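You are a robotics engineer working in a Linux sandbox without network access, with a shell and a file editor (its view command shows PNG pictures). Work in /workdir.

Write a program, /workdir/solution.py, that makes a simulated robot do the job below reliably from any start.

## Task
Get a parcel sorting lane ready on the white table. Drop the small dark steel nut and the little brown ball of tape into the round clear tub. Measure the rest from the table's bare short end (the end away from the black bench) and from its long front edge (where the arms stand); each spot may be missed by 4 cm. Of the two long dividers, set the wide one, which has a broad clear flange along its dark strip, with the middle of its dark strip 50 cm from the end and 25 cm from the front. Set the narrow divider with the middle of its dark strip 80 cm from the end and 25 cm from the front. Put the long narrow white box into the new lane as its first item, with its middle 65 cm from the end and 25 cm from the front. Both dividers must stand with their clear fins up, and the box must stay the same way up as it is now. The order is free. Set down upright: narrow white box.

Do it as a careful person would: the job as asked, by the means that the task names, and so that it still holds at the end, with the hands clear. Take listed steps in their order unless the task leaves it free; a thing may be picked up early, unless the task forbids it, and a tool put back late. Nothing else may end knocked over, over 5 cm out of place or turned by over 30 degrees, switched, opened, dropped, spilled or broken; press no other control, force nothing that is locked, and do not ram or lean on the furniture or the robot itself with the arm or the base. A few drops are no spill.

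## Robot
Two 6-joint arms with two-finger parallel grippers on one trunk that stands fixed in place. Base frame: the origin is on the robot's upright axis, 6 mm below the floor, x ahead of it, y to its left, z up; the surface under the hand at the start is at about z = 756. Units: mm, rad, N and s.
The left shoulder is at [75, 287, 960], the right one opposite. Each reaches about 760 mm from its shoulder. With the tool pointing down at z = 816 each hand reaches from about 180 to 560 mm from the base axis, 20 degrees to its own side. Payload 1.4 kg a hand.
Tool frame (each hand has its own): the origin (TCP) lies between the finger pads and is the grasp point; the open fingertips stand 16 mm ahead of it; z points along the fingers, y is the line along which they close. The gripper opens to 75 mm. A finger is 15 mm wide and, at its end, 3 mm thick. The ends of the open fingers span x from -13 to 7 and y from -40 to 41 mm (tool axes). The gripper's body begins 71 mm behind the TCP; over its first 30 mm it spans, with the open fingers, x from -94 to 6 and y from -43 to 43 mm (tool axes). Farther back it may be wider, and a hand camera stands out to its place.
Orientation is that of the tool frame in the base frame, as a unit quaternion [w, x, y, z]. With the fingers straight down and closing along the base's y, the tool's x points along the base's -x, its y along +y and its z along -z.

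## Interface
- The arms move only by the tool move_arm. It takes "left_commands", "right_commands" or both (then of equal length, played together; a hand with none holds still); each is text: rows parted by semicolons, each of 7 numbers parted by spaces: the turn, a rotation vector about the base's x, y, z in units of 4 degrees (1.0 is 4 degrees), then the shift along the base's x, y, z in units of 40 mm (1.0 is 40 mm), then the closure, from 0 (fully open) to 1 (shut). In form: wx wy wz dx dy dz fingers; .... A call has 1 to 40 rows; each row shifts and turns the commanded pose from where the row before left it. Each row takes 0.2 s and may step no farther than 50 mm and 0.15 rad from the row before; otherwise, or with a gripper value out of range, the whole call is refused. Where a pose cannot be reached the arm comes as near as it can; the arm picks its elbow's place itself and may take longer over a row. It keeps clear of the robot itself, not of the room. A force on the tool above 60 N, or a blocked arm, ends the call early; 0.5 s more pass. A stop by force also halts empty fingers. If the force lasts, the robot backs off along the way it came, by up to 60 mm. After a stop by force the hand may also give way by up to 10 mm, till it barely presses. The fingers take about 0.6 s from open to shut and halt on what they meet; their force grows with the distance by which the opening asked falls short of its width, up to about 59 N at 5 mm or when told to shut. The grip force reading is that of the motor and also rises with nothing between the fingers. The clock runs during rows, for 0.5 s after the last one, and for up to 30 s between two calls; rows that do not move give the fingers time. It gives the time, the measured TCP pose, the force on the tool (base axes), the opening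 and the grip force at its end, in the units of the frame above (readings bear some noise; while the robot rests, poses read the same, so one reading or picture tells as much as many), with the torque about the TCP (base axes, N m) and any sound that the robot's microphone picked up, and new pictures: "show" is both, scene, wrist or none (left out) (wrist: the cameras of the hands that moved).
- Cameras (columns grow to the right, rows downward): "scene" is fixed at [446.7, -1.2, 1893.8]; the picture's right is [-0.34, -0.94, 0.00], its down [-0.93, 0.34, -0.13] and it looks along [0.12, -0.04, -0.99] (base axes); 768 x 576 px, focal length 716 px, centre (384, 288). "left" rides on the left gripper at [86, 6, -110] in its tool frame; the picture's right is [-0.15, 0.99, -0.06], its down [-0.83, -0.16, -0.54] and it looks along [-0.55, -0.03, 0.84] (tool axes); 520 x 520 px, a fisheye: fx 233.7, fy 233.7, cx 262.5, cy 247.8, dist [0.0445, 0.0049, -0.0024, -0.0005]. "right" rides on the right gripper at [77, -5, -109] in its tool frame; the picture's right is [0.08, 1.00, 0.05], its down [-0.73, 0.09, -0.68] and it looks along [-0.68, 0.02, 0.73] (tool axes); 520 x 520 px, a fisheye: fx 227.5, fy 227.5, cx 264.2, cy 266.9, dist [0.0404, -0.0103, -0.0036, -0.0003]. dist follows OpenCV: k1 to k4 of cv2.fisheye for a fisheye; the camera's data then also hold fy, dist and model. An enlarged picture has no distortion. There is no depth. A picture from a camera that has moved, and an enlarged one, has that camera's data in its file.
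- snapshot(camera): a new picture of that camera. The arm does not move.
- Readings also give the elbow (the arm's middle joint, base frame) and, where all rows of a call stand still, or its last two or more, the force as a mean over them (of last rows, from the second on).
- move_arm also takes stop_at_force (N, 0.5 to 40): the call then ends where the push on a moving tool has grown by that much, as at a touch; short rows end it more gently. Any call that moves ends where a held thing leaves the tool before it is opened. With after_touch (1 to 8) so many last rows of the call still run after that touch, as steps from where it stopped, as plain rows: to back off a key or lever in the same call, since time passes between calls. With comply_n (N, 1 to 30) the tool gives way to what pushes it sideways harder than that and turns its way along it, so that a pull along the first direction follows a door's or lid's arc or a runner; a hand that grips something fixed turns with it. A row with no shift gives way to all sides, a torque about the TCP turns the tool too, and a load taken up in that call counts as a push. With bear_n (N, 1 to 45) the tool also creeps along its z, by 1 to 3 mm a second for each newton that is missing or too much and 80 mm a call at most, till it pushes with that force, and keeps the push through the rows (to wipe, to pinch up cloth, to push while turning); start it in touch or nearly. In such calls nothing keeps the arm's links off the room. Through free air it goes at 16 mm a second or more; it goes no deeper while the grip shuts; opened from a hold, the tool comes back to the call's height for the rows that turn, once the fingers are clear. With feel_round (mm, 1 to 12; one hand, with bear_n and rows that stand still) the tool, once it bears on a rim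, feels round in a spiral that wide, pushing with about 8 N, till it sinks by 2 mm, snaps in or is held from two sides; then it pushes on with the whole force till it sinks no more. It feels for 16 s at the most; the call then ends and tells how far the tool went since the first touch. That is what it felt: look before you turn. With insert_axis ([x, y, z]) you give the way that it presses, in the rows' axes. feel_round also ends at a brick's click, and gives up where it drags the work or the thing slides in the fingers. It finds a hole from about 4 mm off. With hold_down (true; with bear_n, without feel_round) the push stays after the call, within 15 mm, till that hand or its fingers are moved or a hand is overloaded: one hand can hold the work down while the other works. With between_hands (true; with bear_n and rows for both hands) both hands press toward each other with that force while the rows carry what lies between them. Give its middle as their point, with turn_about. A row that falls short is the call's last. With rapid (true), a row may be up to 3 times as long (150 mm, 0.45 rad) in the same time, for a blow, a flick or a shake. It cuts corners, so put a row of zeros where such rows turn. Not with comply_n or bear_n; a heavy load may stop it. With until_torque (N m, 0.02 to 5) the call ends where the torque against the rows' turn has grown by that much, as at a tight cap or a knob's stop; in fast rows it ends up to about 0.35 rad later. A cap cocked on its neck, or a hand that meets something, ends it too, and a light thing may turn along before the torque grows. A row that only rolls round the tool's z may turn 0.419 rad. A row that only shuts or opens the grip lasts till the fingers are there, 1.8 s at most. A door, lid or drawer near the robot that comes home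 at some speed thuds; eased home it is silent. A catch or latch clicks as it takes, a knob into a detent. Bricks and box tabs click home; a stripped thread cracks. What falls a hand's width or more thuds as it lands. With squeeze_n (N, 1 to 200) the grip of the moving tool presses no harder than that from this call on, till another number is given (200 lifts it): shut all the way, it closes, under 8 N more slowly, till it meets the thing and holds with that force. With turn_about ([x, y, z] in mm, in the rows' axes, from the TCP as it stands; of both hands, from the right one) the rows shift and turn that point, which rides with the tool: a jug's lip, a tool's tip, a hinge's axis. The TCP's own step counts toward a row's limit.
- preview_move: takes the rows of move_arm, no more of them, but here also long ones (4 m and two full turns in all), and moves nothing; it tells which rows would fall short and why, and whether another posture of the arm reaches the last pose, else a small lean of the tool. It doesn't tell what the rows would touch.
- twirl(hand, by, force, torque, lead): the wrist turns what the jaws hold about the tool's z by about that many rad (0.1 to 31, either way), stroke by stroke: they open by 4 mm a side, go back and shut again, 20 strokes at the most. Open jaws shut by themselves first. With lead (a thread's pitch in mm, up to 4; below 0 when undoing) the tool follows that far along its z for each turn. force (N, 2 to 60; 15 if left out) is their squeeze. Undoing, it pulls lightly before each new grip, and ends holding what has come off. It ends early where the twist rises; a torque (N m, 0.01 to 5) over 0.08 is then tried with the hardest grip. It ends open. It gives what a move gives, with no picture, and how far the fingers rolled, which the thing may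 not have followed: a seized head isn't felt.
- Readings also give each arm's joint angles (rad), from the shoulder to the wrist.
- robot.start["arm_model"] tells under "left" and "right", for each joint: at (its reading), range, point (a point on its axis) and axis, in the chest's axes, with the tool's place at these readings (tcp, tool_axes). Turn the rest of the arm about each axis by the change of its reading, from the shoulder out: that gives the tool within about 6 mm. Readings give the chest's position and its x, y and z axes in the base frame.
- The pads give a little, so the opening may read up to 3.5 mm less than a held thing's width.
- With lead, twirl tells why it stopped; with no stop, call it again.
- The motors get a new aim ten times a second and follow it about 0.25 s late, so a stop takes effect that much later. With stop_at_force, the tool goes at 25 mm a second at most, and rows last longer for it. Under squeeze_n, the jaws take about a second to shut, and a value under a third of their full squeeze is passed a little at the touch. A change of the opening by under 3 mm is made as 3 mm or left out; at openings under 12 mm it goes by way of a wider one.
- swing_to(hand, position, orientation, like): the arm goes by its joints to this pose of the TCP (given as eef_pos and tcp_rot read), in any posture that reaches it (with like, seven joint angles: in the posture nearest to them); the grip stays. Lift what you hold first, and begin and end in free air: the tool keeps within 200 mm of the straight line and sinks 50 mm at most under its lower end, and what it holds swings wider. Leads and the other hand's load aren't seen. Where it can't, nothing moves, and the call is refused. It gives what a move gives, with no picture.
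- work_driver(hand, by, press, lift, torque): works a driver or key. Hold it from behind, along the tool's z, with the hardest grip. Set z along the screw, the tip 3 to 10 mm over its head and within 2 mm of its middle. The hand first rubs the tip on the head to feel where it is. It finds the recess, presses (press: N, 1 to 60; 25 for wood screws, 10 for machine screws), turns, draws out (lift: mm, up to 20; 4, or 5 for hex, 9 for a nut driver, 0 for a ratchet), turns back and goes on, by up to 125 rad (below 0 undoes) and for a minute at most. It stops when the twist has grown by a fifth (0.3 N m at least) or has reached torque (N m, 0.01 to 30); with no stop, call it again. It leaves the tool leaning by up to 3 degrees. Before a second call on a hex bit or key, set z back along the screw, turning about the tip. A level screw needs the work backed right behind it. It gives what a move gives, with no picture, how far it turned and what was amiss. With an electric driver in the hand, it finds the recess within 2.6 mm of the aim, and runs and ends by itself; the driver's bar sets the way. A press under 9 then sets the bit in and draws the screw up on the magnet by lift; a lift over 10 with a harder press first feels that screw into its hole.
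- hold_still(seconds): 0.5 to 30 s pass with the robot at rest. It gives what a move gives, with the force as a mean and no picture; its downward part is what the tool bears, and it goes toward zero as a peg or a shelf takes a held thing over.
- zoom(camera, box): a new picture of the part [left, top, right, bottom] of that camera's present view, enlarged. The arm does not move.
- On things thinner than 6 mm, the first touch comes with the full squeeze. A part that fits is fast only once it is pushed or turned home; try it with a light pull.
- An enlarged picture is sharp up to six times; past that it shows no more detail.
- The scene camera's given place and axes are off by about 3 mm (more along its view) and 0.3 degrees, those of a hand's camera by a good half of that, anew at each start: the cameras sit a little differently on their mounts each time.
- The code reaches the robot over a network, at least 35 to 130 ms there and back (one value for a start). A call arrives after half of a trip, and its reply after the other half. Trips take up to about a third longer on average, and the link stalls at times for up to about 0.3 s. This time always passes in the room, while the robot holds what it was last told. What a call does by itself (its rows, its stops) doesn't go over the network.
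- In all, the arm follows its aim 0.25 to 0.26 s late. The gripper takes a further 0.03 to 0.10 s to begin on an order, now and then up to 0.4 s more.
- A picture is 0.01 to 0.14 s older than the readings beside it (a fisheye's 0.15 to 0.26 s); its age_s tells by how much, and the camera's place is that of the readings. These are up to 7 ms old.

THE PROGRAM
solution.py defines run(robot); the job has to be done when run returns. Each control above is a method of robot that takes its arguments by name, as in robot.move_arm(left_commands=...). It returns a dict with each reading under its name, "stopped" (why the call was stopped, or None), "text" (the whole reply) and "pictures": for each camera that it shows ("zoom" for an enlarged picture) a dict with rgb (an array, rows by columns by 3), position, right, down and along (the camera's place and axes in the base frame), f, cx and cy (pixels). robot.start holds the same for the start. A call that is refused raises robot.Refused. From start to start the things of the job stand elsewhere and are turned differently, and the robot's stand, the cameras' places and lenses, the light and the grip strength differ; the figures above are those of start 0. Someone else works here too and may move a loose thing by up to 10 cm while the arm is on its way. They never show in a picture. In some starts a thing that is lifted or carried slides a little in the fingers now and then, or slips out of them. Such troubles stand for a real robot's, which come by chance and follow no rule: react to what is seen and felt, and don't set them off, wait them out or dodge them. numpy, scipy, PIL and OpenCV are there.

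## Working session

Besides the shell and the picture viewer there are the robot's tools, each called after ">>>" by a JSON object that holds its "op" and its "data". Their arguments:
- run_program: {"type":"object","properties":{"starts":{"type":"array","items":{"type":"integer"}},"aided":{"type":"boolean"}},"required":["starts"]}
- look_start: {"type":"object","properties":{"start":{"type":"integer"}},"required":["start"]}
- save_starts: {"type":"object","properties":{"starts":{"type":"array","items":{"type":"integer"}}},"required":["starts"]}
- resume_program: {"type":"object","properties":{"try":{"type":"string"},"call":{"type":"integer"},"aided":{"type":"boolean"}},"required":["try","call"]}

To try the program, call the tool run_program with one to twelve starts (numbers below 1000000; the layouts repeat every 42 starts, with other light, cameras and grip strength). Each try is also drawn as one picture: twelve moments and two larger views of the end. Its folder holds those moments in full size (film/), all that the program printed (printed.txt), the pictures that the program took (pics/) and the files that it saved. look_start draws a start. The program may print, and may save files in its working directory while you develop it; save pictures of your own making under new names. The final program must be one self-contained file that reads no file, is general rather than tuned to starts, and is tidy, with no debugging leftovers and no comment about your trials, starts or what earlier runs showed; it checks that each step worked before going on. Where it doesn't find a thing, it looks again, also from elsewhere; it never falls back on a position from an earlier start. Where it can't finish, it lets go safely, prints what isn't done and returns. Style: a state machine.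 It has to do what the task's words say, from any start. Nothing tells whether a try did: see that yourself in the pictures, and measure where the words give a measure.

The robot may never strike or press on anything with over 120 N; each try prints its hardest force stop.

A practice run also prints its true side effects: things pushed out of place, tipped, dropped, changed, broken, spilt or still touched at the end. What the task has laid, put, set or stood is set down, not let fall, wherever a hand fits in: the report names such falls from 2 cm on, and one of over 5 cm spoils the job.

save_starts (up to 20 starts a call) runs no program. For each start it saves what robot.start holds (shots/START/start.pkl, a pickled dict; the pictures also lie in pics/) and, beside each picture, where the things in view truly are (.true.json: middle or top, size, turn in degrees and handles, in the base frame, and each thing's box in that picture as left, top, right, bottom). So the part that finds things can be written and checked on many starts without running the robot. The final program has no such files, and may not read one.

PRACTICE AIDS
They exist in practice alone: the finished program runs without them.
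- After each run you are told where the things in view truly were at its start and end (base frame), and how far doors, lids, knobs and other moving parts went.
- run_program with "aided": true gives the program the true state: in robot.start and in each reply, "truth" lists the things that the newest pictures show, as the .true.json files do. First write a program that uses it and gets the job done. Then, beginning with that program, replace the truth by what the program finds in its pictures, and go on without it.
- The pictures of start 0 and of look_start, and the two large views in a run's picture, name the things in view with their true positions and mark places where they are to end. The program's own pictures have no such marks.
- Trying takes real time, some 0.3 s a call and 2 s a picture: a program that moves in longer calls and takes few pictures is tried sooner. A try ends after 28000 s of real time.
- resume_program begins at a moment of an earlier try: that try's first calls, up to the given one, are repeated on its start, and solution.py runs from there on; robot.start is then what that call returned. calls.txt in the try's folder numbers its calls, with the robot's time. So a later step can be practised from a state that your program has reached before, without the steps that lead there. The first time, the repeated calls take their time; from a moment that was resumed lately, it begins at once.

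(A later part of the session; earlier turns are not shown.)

View /workdir/view/a.png

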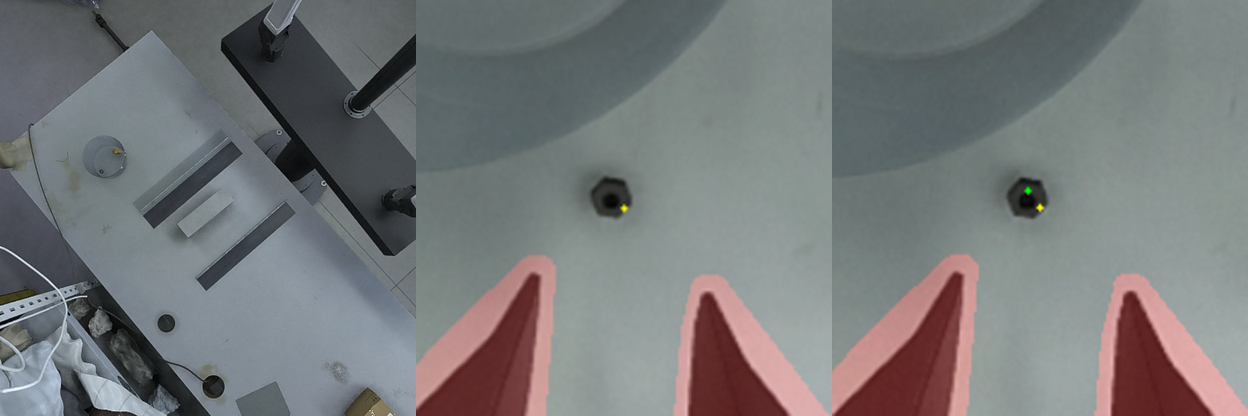

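```bash
cd /workdir && ls && wc -l src/* && cat src/1_head.py src/2_vision.py
```

```text
a.log
b.log
build.sh
clean.py
debug.py
ed.py
fake.py
lib0.py
mont.py
ortho.py
pics
runs
shots
solution.py
src
start0
t1.py
t10.py
t11.py
t2.py
t3.py
t4.py
t5.py
t6.py
t7.py
t8.py
t9.py
tab.py
view
vw.py
wr1.py
wr2.py
wr3.py
  182 src/1_head.py
  468 src/2_vision.py
  243 src/3_robot.py
  269 src/4_planning.py
  424 src/5_job.py
 1586 total
"""Get a parcel sorting lane ready.

The job runs as a state machine (class Job).  The scene camera finds the table's
edges and the things on it, a hand's camera guides each grasp, and everything is
surveyed again after each step.  Lengths are in mm, angles in rad, forces in N.
"""
from dataclasses import dataclass, replace
from enum import Enum, auto
from itertools import product

import cv2
import numpy as np
from scipy.ndimage import gaussian_filter1d, grey_closing, maximum_filter1d
from scipy.ndimage import shift as shift_image
from scipy.optimize import least_squares
from scipy.sparse import coo_matrix
from scipy.sparse.csgraph import dijkstra
from scipy.spatial.transform import Rotation

NUT, WAD, TUB = "steel nut", "ball of tape", "tub"
WIDE, NARROW, BOX = "wide divider", "narrow divider", "white box"

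# Where the things go: (from the bare end, from the front edge).
SPOTS = {WIDE: (500.0, 250.0), BOX: (650.0, 250.0), NARROW: (800.0, 250.0)}
ALLOWED_MISS = 40.0

# Rough shapes (length, width, height) that the pictures refine.  A divider's
# width is that of its dark strip; its fin and clear flange lie beside that.
SHAPES = {NUT: (15, 15, 7), WAD: (30, 26, 22), TUB: (148, 148, 76),
          WIDE: (398, 60, 47), NARROW: (398, 52, 47), BOX: (200, 62, 85)}
FLANGE = {WIDE: 56.0, NARROW: 9.0}
FIN_GAP = {WIDE: 8.0, NARROW: 4.0}
STRIP_TOP = 2.0
TUB_TAPER = 0.78
TABLE_DEPTH = 700.0
TABLE_HEIGHT_GUESS = 750.0

# The plate under the shoulders: lowest and highest corner.
PLATE = np.array([[-70.0, -427.0, 818.0], [172.0, 427.0, 872.0]])

UP = np.array([0.0, 0.0, 1.0])
DEG = np.pi / 180


# ---------------------------------------------------------------- geometry

def norm(v):
    return np.linalg.norm(v, axis=-1)


def unit(v):
    return v / (norm(v)[..., None] + 1e-12)


def dot(a, b):
    return (a * b).sum(-1)


def wrap(angle, period=2 * np.pi):
    return (angle + period / 2) % period - period / 2


def turned(yaw, ahead, left=0.0, up=0.0):
    """The vector (ahead, left, up), turned about the vertical by yaw."""
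    c, s = np.cos(yaw), np.sin(yaw)
    return np.stack(np.broadcast_arrays(c * ahead - s * left, s * ahead + c * left, up), -1)


def rotation(vector):
    return Rotation.from_rotvec(vector).as_matrix()


def rotation_vector(matrix):
    return Rotation.from_matrix(matrix).as_rotvec()


def joined(edge_sets):
    return tuple(np.concatenate(part) for part in zip(*edge_sets))


@dataclass
class Table:
    corner: np.ndarray      # on the top, where the front edge meets the bare end
    yaw: float              # from the front edge inward
    depth: float = TABLE_DEPTH

    def point(self, from_end, from_front, height=0.0):
        return self.corner + turned(self.yaw, from_front, from_end, height)

    def measure(self, point):
        """(from the bare end, from the front edge)"""
        offset = point - self.corner
        return np.stack([offset @ turned(self.yaw, 0, 1), offset @ turned(self.yaw, 1)], -1)

    def bears(self, point):
        return 10 < self.measure(point)[1] < self.depth - 100

    def edges(self, middle):
        """Its long edges to both sides of a point, like Thing.edges."""
        along = self.measure(middle)[0] + np.arange(-450, 451, 15.0)
        return joined([(self.point(along, 0), turned(self.yaw, 0 * along, -1)),
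                       (self.point(along, self.depth), turned(self.yaw, 0 * along, 1))])


@dataclass
class Thing:
    """A thing that stands on the table.  A divider has its fin on its right."""
    name: str
    centre: np.ndarray      # of its foot
    yaw: float              # of its length
    length: float
    width: float
    height: float

    def point(self, ahead=0.0, left=0.0, up=0.0):
        return self.centre + turned(self.yaw, ahead, left, up)

    def moved(self, dx, dy, dz=0.0, turn=0.0):
        return replace(self, centre=self.centre + [dx, dy, dz], yaw=self.yaw + turn)

    def edges(self):
        """What a camera sees of its outline: points, and tangents with the brighter side left."""
        if self.name == TUB:
            angles = np.arange(0, 360, 6) * DEG
            return (self.centre + turned(angles, self.width / 2, 0, self.height),
                    turned(angles, 0, -1))
        ahead, left, heading = rectangle(self.length, self.width, inset=5.0)
        if self.name == BOX:
            return self.point(ahead, left, self.height), turned(self.yaw + heading, 1)
        if self.name in FLANGE:
            # The fin often lies across the strip's right edge, so that edge counts less.
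            kept = (heading > 0) | (np.arange(len(ahead)) % 3 == 0)
            ahead, left, heading = ahead[kept], left[kept], heading[kept]
        return self.point(ahead, left, STRIP_TOP), turned(self.yaw + heading, -1)

    def upright_edges(self, eye):
        """The two upright edges that bound a box as seen from a point, if any do."""
        offset = eye - self.centre
        ahead, left = offset @ turned(self.yaw, 2 / self.length), offset @ turned(self.yaw, 0, 2 / self.width)
        heights = self.height - np.arange(6, 55, 8.0)
        return [(self.point(a * self.length / 2, b * self.width / 2, heights),
                 np.tile(UP * a * b * (1 if a * ahead > 1 else -1), (len(heights), 1)))
                for a, b in product((1, -1), repeat=2) if (a * ahead > 1) != (b * left > 1)]

    def footprint(self):
        """Points round its foot, as (ahead, left) of its centre."""
        flange = FLANGE.get(self.name, 0.0)
        ahead, left, _ = rectangle(self.length, self.width + flange)
        return ahead, left - flange / 2

    def distance(self, points):
        """How far the points are from its body."""
        offset = points - self.centre
        height = offset[..., 2]
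        if self.name in (TUB, NUT, WAD):
            foot = TUB_TAPER if self.name == TUB else 1.0
            radius = self.length / 2 * np.interp(height, [0, self.height], [foot, 1])
            beside = norm(offset[..., :2]) - radius
        else:
            flange = FLANGE.get(self.name, 0.0)
            along = abs(offset @ turned(self.yaw, 1)) - self.length / 2
            across = abs(offset @ turned(self.yaw, 0, 1) + flange / 2) - (self.width + flange) / 2
            beside = corner_distance(along, across)
        return corner_distance(beside, height - self.height)


def corner_distance(a, b):
    """Signed distance from the quadrant where both a and b are negative."""
    return np.hypot(np.maximum(a, 0), np.maximum(b, 0)) + np.minimum(np.maximum(a, b), 0)


def rectangle(length, width, inset=0.0):
    """Points anticlockwise round a rectangle: ahead, left, and the heading of their side."""
    corners = np.array([[-1, -1], [1, -1], [1, 1], [-1, 1], [-1, -1]]) * [length / 2, width / 2]
    rows = []
    for side in range(4):
        a, b = corners[side], corners[side + 1]
        margin = unit(b - a) * inset
        points = np.linspace(a + margin, b - margin, 10 if side % 2 else 32)
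        rows.append(np.c_[points, np.full(len(points), side * np.pi / 2)])
    return np.vstack(rows).T


# ---------------------------------------------------------------- pictures

# Weights on log(red, green, blue).
BRIGHT = np.array([1, 1, 1]) / 3
WARM = np.array([0.5, 0.5, -1.0])
ORANGE = np.array([1.0, 0.0, -1.0])
TABLE_TONE = 0.5 * BRIGHT - 1.5 * WARM
CARD_TONE = BRIGHT + 2 * WARM
CLOSE_CARD_TONES = np.column_stack([3 * WARM, BRIGHT])
TONES = {BOX: CARD_TONE, TUB: BRIGHT + WARM}


class View:
    """A picture with its camera.  What is hidden or outside it reads as NaN."""

    def __init__(self, picture):
        self.origin = np.array(picture["position"], float)
        self.axes = np.column_stack([picture[key] for key in ("right", "down", "along")])
        self.focal = np.array([picture["f"], picture.get("fy", picture["f"])])
        self.middle = np.array([picture["cx"], picture["cy"]])
        self.fisheye = picture["dist"] if picture.get("model") == "fisheye" else None
        self.log = np.log(picture["rgb"].astype(np.float32) + 8)
        self.hidden = np.zeros(self.log.shape[:2], np.uint8)
        if self.fisheye is not None:
            self.hidden += 1
            cv2.circle(self.hidden, tuple(map(int, self.middle)), int(1.05 * self.focal[0]), 0, -1)

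    def project(self, points):
        local = (points - self.origin) @ self.axes
        aside = norm(local[..., :2]) + 1e-9
        angle = np.minimum(np.arctan2(aside, local[..., 2]), 1.5)
        if self.fisheye is None:
            radius = np.tan(angle)
        else:
            radius = angle * np.polyval([*self.fisheye[::-1], 1], angle ** 2)
        return self.middle + self.focal * local[..., :2] * (radius / aside)[..., None]

    def hide(self, points, margin=0.0):
        """Hide the convex body round these points, grown by a margin."""
        ball = unit(np.array([p for p in product((-1, 0, 1), repeat=3) if any(p)]))
        grown = np.asarray(points)[:, None] + margin * ball
        pixels = self.project(grown.reshape(-1, 3)).round().astype(np.int32)
        cv2.fillConvexPoly(self.hidden, cv2.convexHull(pixels), 1)

    def layer(self, tone, blur=0.6):
        image = cv2.GaussianBlur(self.log @ tone.astype(np.float32), (0, 0), blur)
        image[self.hidden > 0] = np.nan
        return image

    def sample(self, tone, points, blur=0.6):
        return read_pixels(self.layer(tone, blur), self.project(points))


def read_pixels(image, pixels):
    return cv2.remap(image, pixels.astype(np.float32), None, cv2.INTER_LINEAR,
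                     borderMode=cv2.BORDER_CONSTANT, borderValue=float("nan"))


def patch(centre, yaw, length, width, step):
    """A level grid of points round a centre; its rows run along yaw."""
    ahead = np.arange(-length / 2, length / 2 + 0.01, step)
    left = np.arange(-width / 2, width / 2 + 0.01, step)
    return centre + turned(yaw, ahead[None, :], left[:, None])


def smooth(image, size):
    """Gaussian blur that leaves NaN out."""
    known = np.isfinite(image).astype(np.float32)
    total = cv2.GaussianBlur(np.nan_to_num(image), (0, 0), size)
    return total / np.maximum(cv2.GaussianBlur(known, (0, 0), size), 1e-4)


def sharp_rise(values):
    """How much the values step up from row to row; a soft slope, as of a shadow, counts little."""
    def rise(gap):
        return np.roll(values, -gap, 0) - np.roll(values, gap, 0)

    return 1.5 * rise(1) - 0.5 * rise(3)


def edge_normals(view, points, tangents):
    """Where edge points fall in the picture, and the way to their brighter side."""
    pixels = view.project(points)
    along = unit(view.project(points + tangents) - pixels)
    return pixels, np.stack([along[..., 1], -along[..., 0]], -1)


def step_strength(image, difference):
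    """Of an image with two tones, the second counts whichever way it steps."""
    if image.ndim == 2:
        return difference
    return 0.12 * (np.tanh(difference[..., 0] / 0.12) + np.tanh(abs(difference[..., 1]) / 0.12))


def edge_contrast(view, image, edges, gap):
    pixels, normals = edge_normals(view, *edges)
    bright, dark = read_pixels(image, np.stack([pixels + gap * normals, pixels - gap * normals]))
    return step_strength(image, bright - dark)


def best_guesses(view, tone, model, guesses, blur, count=1):
    """The parameter sets whose modelled edges show best in the picture."""
    image = view.layer(tone, blur)
    guesses = np.array(list(guesses), float)
    scores = [np.nansum(np.tanh(edge_contrast(view, image, model(guess), 1.5 * blur) / 0.25))
              for guess in guesses]
    return guesses[np.argsort(scores)[::-1][:count]]


def trace_edges(view, image, edges, reach):
    """The strongest edge within reach (pixels) of each modelled point."""
    pixels, normals = edge_normals(view, *edges)
    offsets = np.arange(-reach - 1, reach + 1.01, 0.25)
    lines = pixels[:, None] + offsets[:, None] * normals[:, None]
    along = normals[:, None, ::-1] * [1, -1]
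    profile = np.mean([read_pixels(image, lines + step * along) for step in (-3, 0, 3)], axis=0)
    rise = step_strength(image, profile[:, 8:] - profile[:, :-8])
    seen = np.isfinite(rise).all(1)
    rise = gaussian_filter1d(np.nan_to_num(rise), 2, mode="nearest")
    peak = rise.argmax(1)
    found = seen & (rise.max(1) > 0.025) & (peak > 0) & (peak < rise.shape[1] - 1)
    return pixels + offsets[peak + 4, None] * normals, normals, seen, found


@dataclass
class Fit:
    values: np.ndarray
    seen: np.ndarray        # per modelled point: in view
    matched: np.ndarray     # per modelled point: on an edge of the picture

    @property
    def support(self):
        return self.matched.sum() / max(self.seen.sum(), 1)


def fit_edges(view, tone, model, start, spread, reaches=(5, 3, 2), blur=0.7):
    """Fit the parameters of model(values) -> edges; spread says how far from zero they may lie."""
    image = view.layer(tone, blur)
    values, spread = np.array(start, float), np.array(spread, float)
    for reach in reaches:
        targets, normals, seen, found = trace_edges(view, image, model(values), reach)

        def misses(x):
            return dot(view.project(model(x)[0]) - targets, normals)

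        def residuals(x):
            miss = misses(x)[found]
            return np.r_[miss / np.sqrt(1 + abs(miss) / (0.2 * reach)), x / spread]

        values = least_squares(residuals, values, x_scale=spread).x
    return Fit(values, seen, found & (abs(misses(values)) < 0.6 * reaches[-1]))


# ---------------------------------------------------------------- finding things

def find_long_edges(view, height):
    """The table with its front edge in place, but its corner anywhere along it."""
    step = 3.0
    inward, along = np.arange(0, 1400, step), np.arange(-1100, 1100, 12.0)
    images = view.layer(TABLE_TONE), -view.layer(BRIGHT)
    depth, play = round(TABLE_DEPTH / step), round(40 / step)
    best = (0, 0, 0, 0)
    for yaw in np.arange(-65, 65.1, 0.5) * DEG:
        pixels = view.project(turned(yaw, inward[:, None], along, height))
        front, back = (np.nansum(np.clip(sharp_rise(read_pixels(image, pixels)) / 0.1, -0.5, 1), 1)
                       for image in images)
        near = np.argmax(front + 2 * np.roll(maximum_filter1d(back, 2 * play + 1), -depth)
                         - 1000 * (inward > 600))
        far = near + depth - play + np.argmax(back[near + depth - play:near + depth + play + 1])
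        best = max(best, (front[near] + back[far], yaw, inward[near], inward[far]))
    score, yaw, near, far = best
    if score < 30:
        return None

    def edge(turn, distance, sign):
        return turned(yaw + turn, distance, along, height), turned(yaw + turn, 0 * along, sign)

    turn, far = fit_edges(view, BRIGHT, lambda x: edge(x[0], far + x[1], 1),
                          [0, 0], [0.02, 10]).values + [0, far]
    turn, near = fit_edges(view, TABLE_TONE, lambda x: edge(turn + x[0], near + x[1], -1),
                           [0, 0], [0.001, 10]).values + [turn, near]
    return Table(turned(yaw + turn, near, 0, height), yaw + turn, far - near)


def find_bare_end(view, table, start):
    """Walk along the table from start to where its top ends; the table with its corner there."""
    step = 2.0
    along, inward = np.arange(start, start - 1000, -step), np.arange(15, TABLE_DEPTH - 100, 5.0)
    values = view.sample(BRIGHT, table.point(along[:, None], inward))

    def fall(gap):
        return np.roll(values, gap, 0) - np.roll(values, -gap, 0)

    drop = np.minimum(fall(3), np.fmin(fall(7), fall(14)))[14:-14]
    seen, falling = np.isfinite(drop).sum(1), (drop > 0.08).sum(1)
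    rows = np.flatnonzero((falling >= 20) & (falling > 0.7 * seen))
    if not len(rows):
        return None
    rows = rows[rows < rows[0] + 8]
    end = np.average(along[rows + 14], weights=np.nanmedian(drop[rows], axis=1))
    return replace(table, corner=table.point(end, 0))


def find_rectangles(view, table, tone, shape, slack, contrast, count):
    """The likeliest (centre, yaw) of a level rectangle that is brighter than its surround."""
    length, width, height = shape
    step = 2.5
    points = patch(table.point(table.measure(np.zeros(3))[0], 330, height), table.yaw,
                   1900, 1900, step)
    image = view.sample(tone, points)
    from_front = table.measure(points)[..., 1]
    image[(from_front < -120) | (from_front > TABLE_DEPTH + 30)] = np.nan
    size = len(image)
    half = [round(width / 2 / step), round(length / 2 / step)]
    found = []
    for turn in np.arange(0, 180, 800 / length):
        matrix = cv2.getRotationMatrix2D(((size - 1) / 2,) * 2, turn, 1)
        level = cv2.warpAffine(image, matrix, (size, size), borderValue=float("nan"))
        sides = []
        for axis, sign in product((0, 1), (1, -1)):
            fall = sign * (np.roll(level, 1, axis) - np.roll(level, -1, axis))
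            edge = np.nan_to_num(np.clip(fall / contrast, -0.5, 1), nan=0.3)
            window = (2 * half[1] - 1, 1) if axis == 0 else (1, 2 * half[0] - 1)
            play = (2 * slack[0] + 1, 1) if axis == 0 else (1, 2 * slack[1] + 1)
            edge = cv2.dilate(cv2.blur(edge, window), np.ones(play, np.uint8))
            sides.append(np.roll(edge, -sign * half[axis], axis))
        score = (sides[0] + sides[1] + 2 * np.minimum(sides[0], sides[1])
                 + 0.7 * (sides[2] + sides[3]))
        for _ in range(3):
            _, value, _, (column, row) = cv2.minMaxLoc(score)
            yaw = table.yaw + turn * DEG
            offset = (np.array([column, row]) - (size - 1) / 2) * step
            found.append((value, points[size // 2, size // 2] + turned(yaw, *offset), yaw))
            cv2.ellipse(score, (column, row), (2 * half[1], half[0]), 0, 0, 360, -9, -1)
    chosen = []
    for _, centre, yaw in sorted(found, key=lambda item: -item[0]):
        if all(abs((centre - other) @ turned(other_yaw, 0, 1)) > 15 or norm(centre - other) > 60
               or abs(wrap(yaw - other_yaw, np.pi)) > 0.3 for other, other_yaw in chosen):
            chosen.append((centre, yaw))
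    return [(centre - height * UP, yaw) for centre, yaw in chosen[:count]]


def fit_outline(view, thing, reaches=(4, 2.5, 2)):
    """Fit a thing's place, turn, length and width."""
    def shaped(x):
        length, width = thing.length + x[3], thing.width + x[4]
        return replace(thing.moved(x[0], x[1], turn=x[2]),
                       length=width if thing.name == TUB else length, width=width)

    sizes = {WIDE: (2, 0.1), NARROW: (2, 0.1), BOX: (15, 8)}.get(thing.name, (1, 8))
    fit = fit_edges(view, TONES.get(thing.name, BRIGHT), lambda x: shaped(x).edges(),
                    np.zeros(5), [15, 15, 0.1, *sizes], reaches)
    return shaped(fit.values), fit


def middle_value(values):
    values = values[np.isfinite(values)]
    return float(np.median(values)) if len(values) else 0.0


def top_tone(view, tone, thing, height):
    """The tone of a thing's top, against that of the table round it."""
    top = patch(thing.point(up=height), thing.yaw, 0.7 * thing.length, 0.6 * thing.width, 4)
    around = patch(thing.centre, thing.yaw, 300, 500, 10)
    return middle_value(view.sample(tone, top)) - middle_value(view.sample(tone, around))


def centre_along(view, strip):
    """The strip, slid to where its sides show; a lamp's glare can hide its ends."""
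    step = 2.0
    along = np.arange(-strip.length, strip.length, step)[:, None]
    values = view.sample(BRIGHT, strip.point(along, np.array([-1, 0, 1]) * (strip.width / 2 + 4)))
    contrast = abs(np.diff(values)).min(1)
    present = grey_closing(np.nan_to_num(np.minimum(contrast / 0.15, 1), nan=1), 9)
    cover = np.convolve(present, np.ones(round(strip.length / step)), "same") * step
    return replace(strip, centre=strip.point(along[np.argmax(cover - 0.3 * abs(along[:, 0])), 0]))


def find_strips(view, table):
    """The dividers' dark strips, two at most."""
    length, width, height = np.mean([SHAPES[WIDE], SHAPES[NARROW]], axis=0)
    strips = []
    for centre, yaw in find_rectangles(view, table, -BRIGHT, (length, width, STRIP_TOP),
                                       (1, 1), 0.25, 8):
        strip, _ = fit_outline(view, Thing("strip", centre, yaw, length, width, height))
        strip, fit = fit_outline(view, centre_along(view, strip))
        darkness = -top_tone(view, BRIGHT, strip, STRIP_TOP)
        if (fit.support > 0.5 and fit.seen.mean() > 0.4 and darkness > 0.2
                and 40 < strip.width < 70 and table.bears(strip.centre)):
            strips.append((fit.matched.mean() + darkness, strip))
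    chosen = []
    for _, strip in sorted(strips, key=lambda item: -item[0]):
        if all(other.distance(strip.point(np.linspace(-150, 150, 7))).min() > 5
               for other in chosen):
            chosen.append(strip)
    return chosen[:2]


def profile_beside(view, strip, gaps, height):
    """The brightness at these distances from a strip's right edge, against that at the last."""
    along = np.linspace(-0.45, 0.45, 60)[:, None] * strip.length
    values = view.sample(BRIGHT, strip.point(along, -strip.width / 2 - gaps, height), blur=0.4)
    return np.array([middle_value(column - values[:, -1]) for column in values.T])


def flange_evidence(view, strip):
    """How much an even grey band, as broad as the wide flange, shows on a strip's right."""
    band = -profile_beside(view, strip, FLANGE[WIDE] + np.array([-26, -19, -12, -5, 6]), STRIP_TOP)
    return band[:-1].min() if band.max() < 0.25 else 0.0


def fin_evidence(view, strip):
    """How plainly a fin's pale top and a narrow flange show on a strip's right."""
    offsets = np.arange(-7, 7.1, 0.5)
    top = profile_beside(view, strip, FIN_GAP[NARROW] + offsets, strip.height)
    foot = profile_beside(view, strip, FLANGE[NARROW] + offsets, STRIP_TOP)
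    if foot[6] < -0.35:
        return 0.0
    return (top[7:-7] - np.maximum(top[:-14], top[14:])).max() + (foot[12:] - foot[:-12]).max()


def both_ways(strip, name):
    """The two dividers that a strip may belong to: with the fin on either side of it."""
    for yaw in (strip.yaw, strip.yaw + np.pi):
        inward = (strip.width - SHAPES[name][1]) / 2
        yield Thing(name, strip.centre + turned(yaw, 0, inward), yaw, *SHAPES[name])


def find_dividers(view, table):
    """Both dividers, told apart by the broad flange; or none."""
    strips = find_strips(view, table)
    if len(strips) < 2:
        return []
    pairs = []
    for strip, other in (strips, strips[::-1]):
        for wide in both_ways(strip, WIDE):
            rim = wide.point(np.linspace(-190, 190, 20), -wide.width / 2 - FLANGE[WIDE])
            gaps = other.distance(rim)
            evidence = max(flange_evidence(view, wide), 0.05 * (np.median(gaps) < 20))
            pairs.append((evidence + 0.002 * strip.width - (gaps.min() < -5), wide, other))
    _, wide, other = max(pairs, key=lambda pair: pair[0])
    toward, away = sorted(both_ways(other, NARROW),
                          key=lambda narrow: wide.distance(narrow.point(0, -30)))
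    return [wide, away if fin_evidence(view, away) > 0.1 else toward]


def find_box(view, table, others):
    best_score, best = 0.0, None
    for centre, yaw in find_rectangles(view, table, CARD_TONE, SHAPES[BOX], (1, 4), 0.12, 8):
        box, fit = fit_outline(view, Thing(BOX, centre, yaw, *SHAPES[BOX]), (6, 4, 2.5, 2))
        if (fit.support < 0.6 or fit.seen.mean() < 0.5 or not 50 < box.width < 74
                or not table.bears(box.centre)
                or any(other.distance(box.centre) < 15 for other in others)):
            continue
        score = fit.matched.mean() * min(top_tone(view, CARD_TONE, box, box.height), 0.25)
        if score > best_score:
            best_score, best = score, box
    return best


def find_tub(view, table, others):
    step, height = 3.0, SHAPES[TUB][2]
    points = patch(table.point(600, TABLE_DEPTH / 2, height), table.yaw,
                   TABLE_DEPTH + 100, 1300, step)
    image = view.sample(TONES[TUB], points, blur=0.8)
    slopes = np.nan_to_num(np.gradient(image))
    slopes = slopes / np.maximum(np.hypot(*slopes), 0.04)
    offsets = np.mgrid[-32:33, -32:33] * step
    radii = np.hypot(*offsets) + 1e-6
    found = []
    for radius in np.arange(63, 88, 3.0):
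        ring = np.exp(-((radius - radii) / 3) ** 2)
        score = sum(cv2.filter2D(slope, -1, ring * offset / radii / ring.sum())
                    for slope, offset in zip(slopes, offsets))
        _, value, _, (column, row) = cv2.minMaxLoc(score)
        found.append((value, radius, points[row, column] - height * UP))
    for _, radius, centre in sorted(found, key=lambda item: -item[0])[:3]:
        tub, fit = fit_outline(view, Thing(TUB, centre, 0.0, 2 * radius, 2 * radius, height), (2, 2))
        if (fit.support > 0.5 and fit.seen.mean() > 0.45
                and all(other.distance(tub.centre) > 35 for other in others)):
            return tub
    return None


def find_small(view, name, points, step, others=()):
    """The nut or the ball of tape in a level grid of points, away from the other things."""
    length, _, height = SHAPES[name]
    raised = points + height / 2 * UP
    orange = view.sample(ORANGE, raised)
    image = orange if name == WAD else -view.sample(BRIGHT, raised)
    core = np.where(np.isfinite(image), smooth(image, length / 5 / step), np.inf)
    ring = np.sort([shift_image(core, turned(angle, 1.15 * length / step)[:2], order=0, cval=np.inf)
                    for angle in np.arange(0, 360, 22.5) * DEG], axis=0)
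    score = np.nan_to_num(core, posinf=-9) - ring[-2 if name == NUT else -6]
    if name == NUT:
        score -= np.maximum(smooth(orange, 6 / step) - smooth(orange, 30 / step) - 0.1, 0) * 3
    for other in others:
        score[other.distance(points) < 5] = 0
    best = np.unravel_index(np.argmax(score), score.shape)
    if score[best] < 0.3:
        return None
    return Thing(name, points[best], 0.0, *SHAPES[name])


def find_spot(view, thing, reach):
    """The nut or the ball of tape within reach of where it is thought to be, or None."""
    step = 1.0
    size = 2 * (reach + thing.length)
    points = patch(thing.point(up=thing.height / 2), 0.0, size, size, step)
    orange, dark = (view.sample(tone, points, blur=1.0) for tone in (ORANGE, -BRIGHT))
    orange, dark = orange - middle_value(orange), dark - middle_value(dark)
    image = np.nan_to_num(orange if thing.name == WAD else dark * (orange < 0.25))
    peak = smooth(image, 1.5)[norm(points - thing.centre) < reach].max()
    mask = image > max(0.25, peak * (0.4 if thing.name == WAD else 0.65))
    mask = cv2.morphologyEx(mask.astype(np.uint8), cv2.MORPH_CLOSE, np.ones((5, 5), np.uint8))
    spots = []
    for outline in cv2.findContours(mask, cv2.RETR_EXTERNAL, cv2.CHAIN_APPROX_NONE)[0]:
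        (column, row), sides, _ = cv2.minAreaRect(outline)
        centre = points[round(row), round(column)] - thing.height / 2 * UP
        narrow, long = np.sort(sides) * step / thing.length
        if 0.45 < narrow < 1.6 and long < 3.2 and norm(centre - thing.centre) < reach:
            spots.append(replace(thing, centre=centre))
    return min(spots, key=lambda spot: norm(spot.centre - thing.centre), default=None)


def find_again(view, thing):
    """A thing near where it is thought to be: as it shows, as it was if hidden, or None if gone."""
    if thing.name in (NUT, WAD):
        hidden = np.isnan(view.sample(BRIGHT, patch(thing.centre, 0.0, 40, 40, 5))).any()
        return thing if hidden else find_spot(view, thing, 15)
    shifts = product(range(-12, 13, 4), repeat=2)
    near = thing.moved(*best_guesses(view, TONES.get(thing.name, BRIGHT),
                                     lambda x: thing.moved(*x).edges(), shifts, 1.2)[0])
    found, fit = fit_outline(view, near)
    if fit.seen.mean() < 0.4:
        return thing
    if thing.name in FLANGE:
        found, fit = fit_outline(view, centre_along(view, found))
    return found if fit.support > 0.55 and abs(found.length - thing.length) < 12 else None


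def find_close(view, thing):
    """A divider, the box or the tub in a close picture, near where it should be; or None."""
    tone, edges = TONES.get(thing.name, BRIGHT), [thing.edges()]
    if thing.name == BOX:
        thing = replace(thing, width=thing.width + 2)   # from afar, its rounded folds don't show
        tone, edges = CLOSE_CARD_TONES, [thing.edges(), *thing.upright_edges(view.origin)]

    def shaped(x):
        return replace(thing.moved(*turned(thing.yaw, *x[:3]), turn=x[3]), width=thing.width + x[4])

    points, tangents = joined(edges)
    ahead, left, up = ((points - thing.centre) @ rotation(thing.yaw * UP)).T

    def model(x):
        return shaped(x).point(ahead, left * (1 + x[4] / thing.width), up), tangents

    turns = [0.0] if thing.name == TUB else np.array([-3, 0, 3]) * DEG
    if thing.name in FLANGE:
        slides, spread = [0], [1, 15, 3, 0.05, 0.1]
    else:
        slides, spread = range(-20, 21, 4), [10, 15, 5, 0.05, 1.5]
    guesses = product(slides, range(-21, 22, 3), (-6, 0, 6), turns, [0])
    fit = max((fit_edges(view, tone, model, guess, spread, (7, 4, 3), blur=1.0)
               for guess in best_guesses(view, tone, model, guesses, 2.0, 5)),
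              key=lambda fit: fit.matched.sum())
    return shaped(fit.values) if fit.support > 0.55 and fit.matched.sum() >= 14 else None
```

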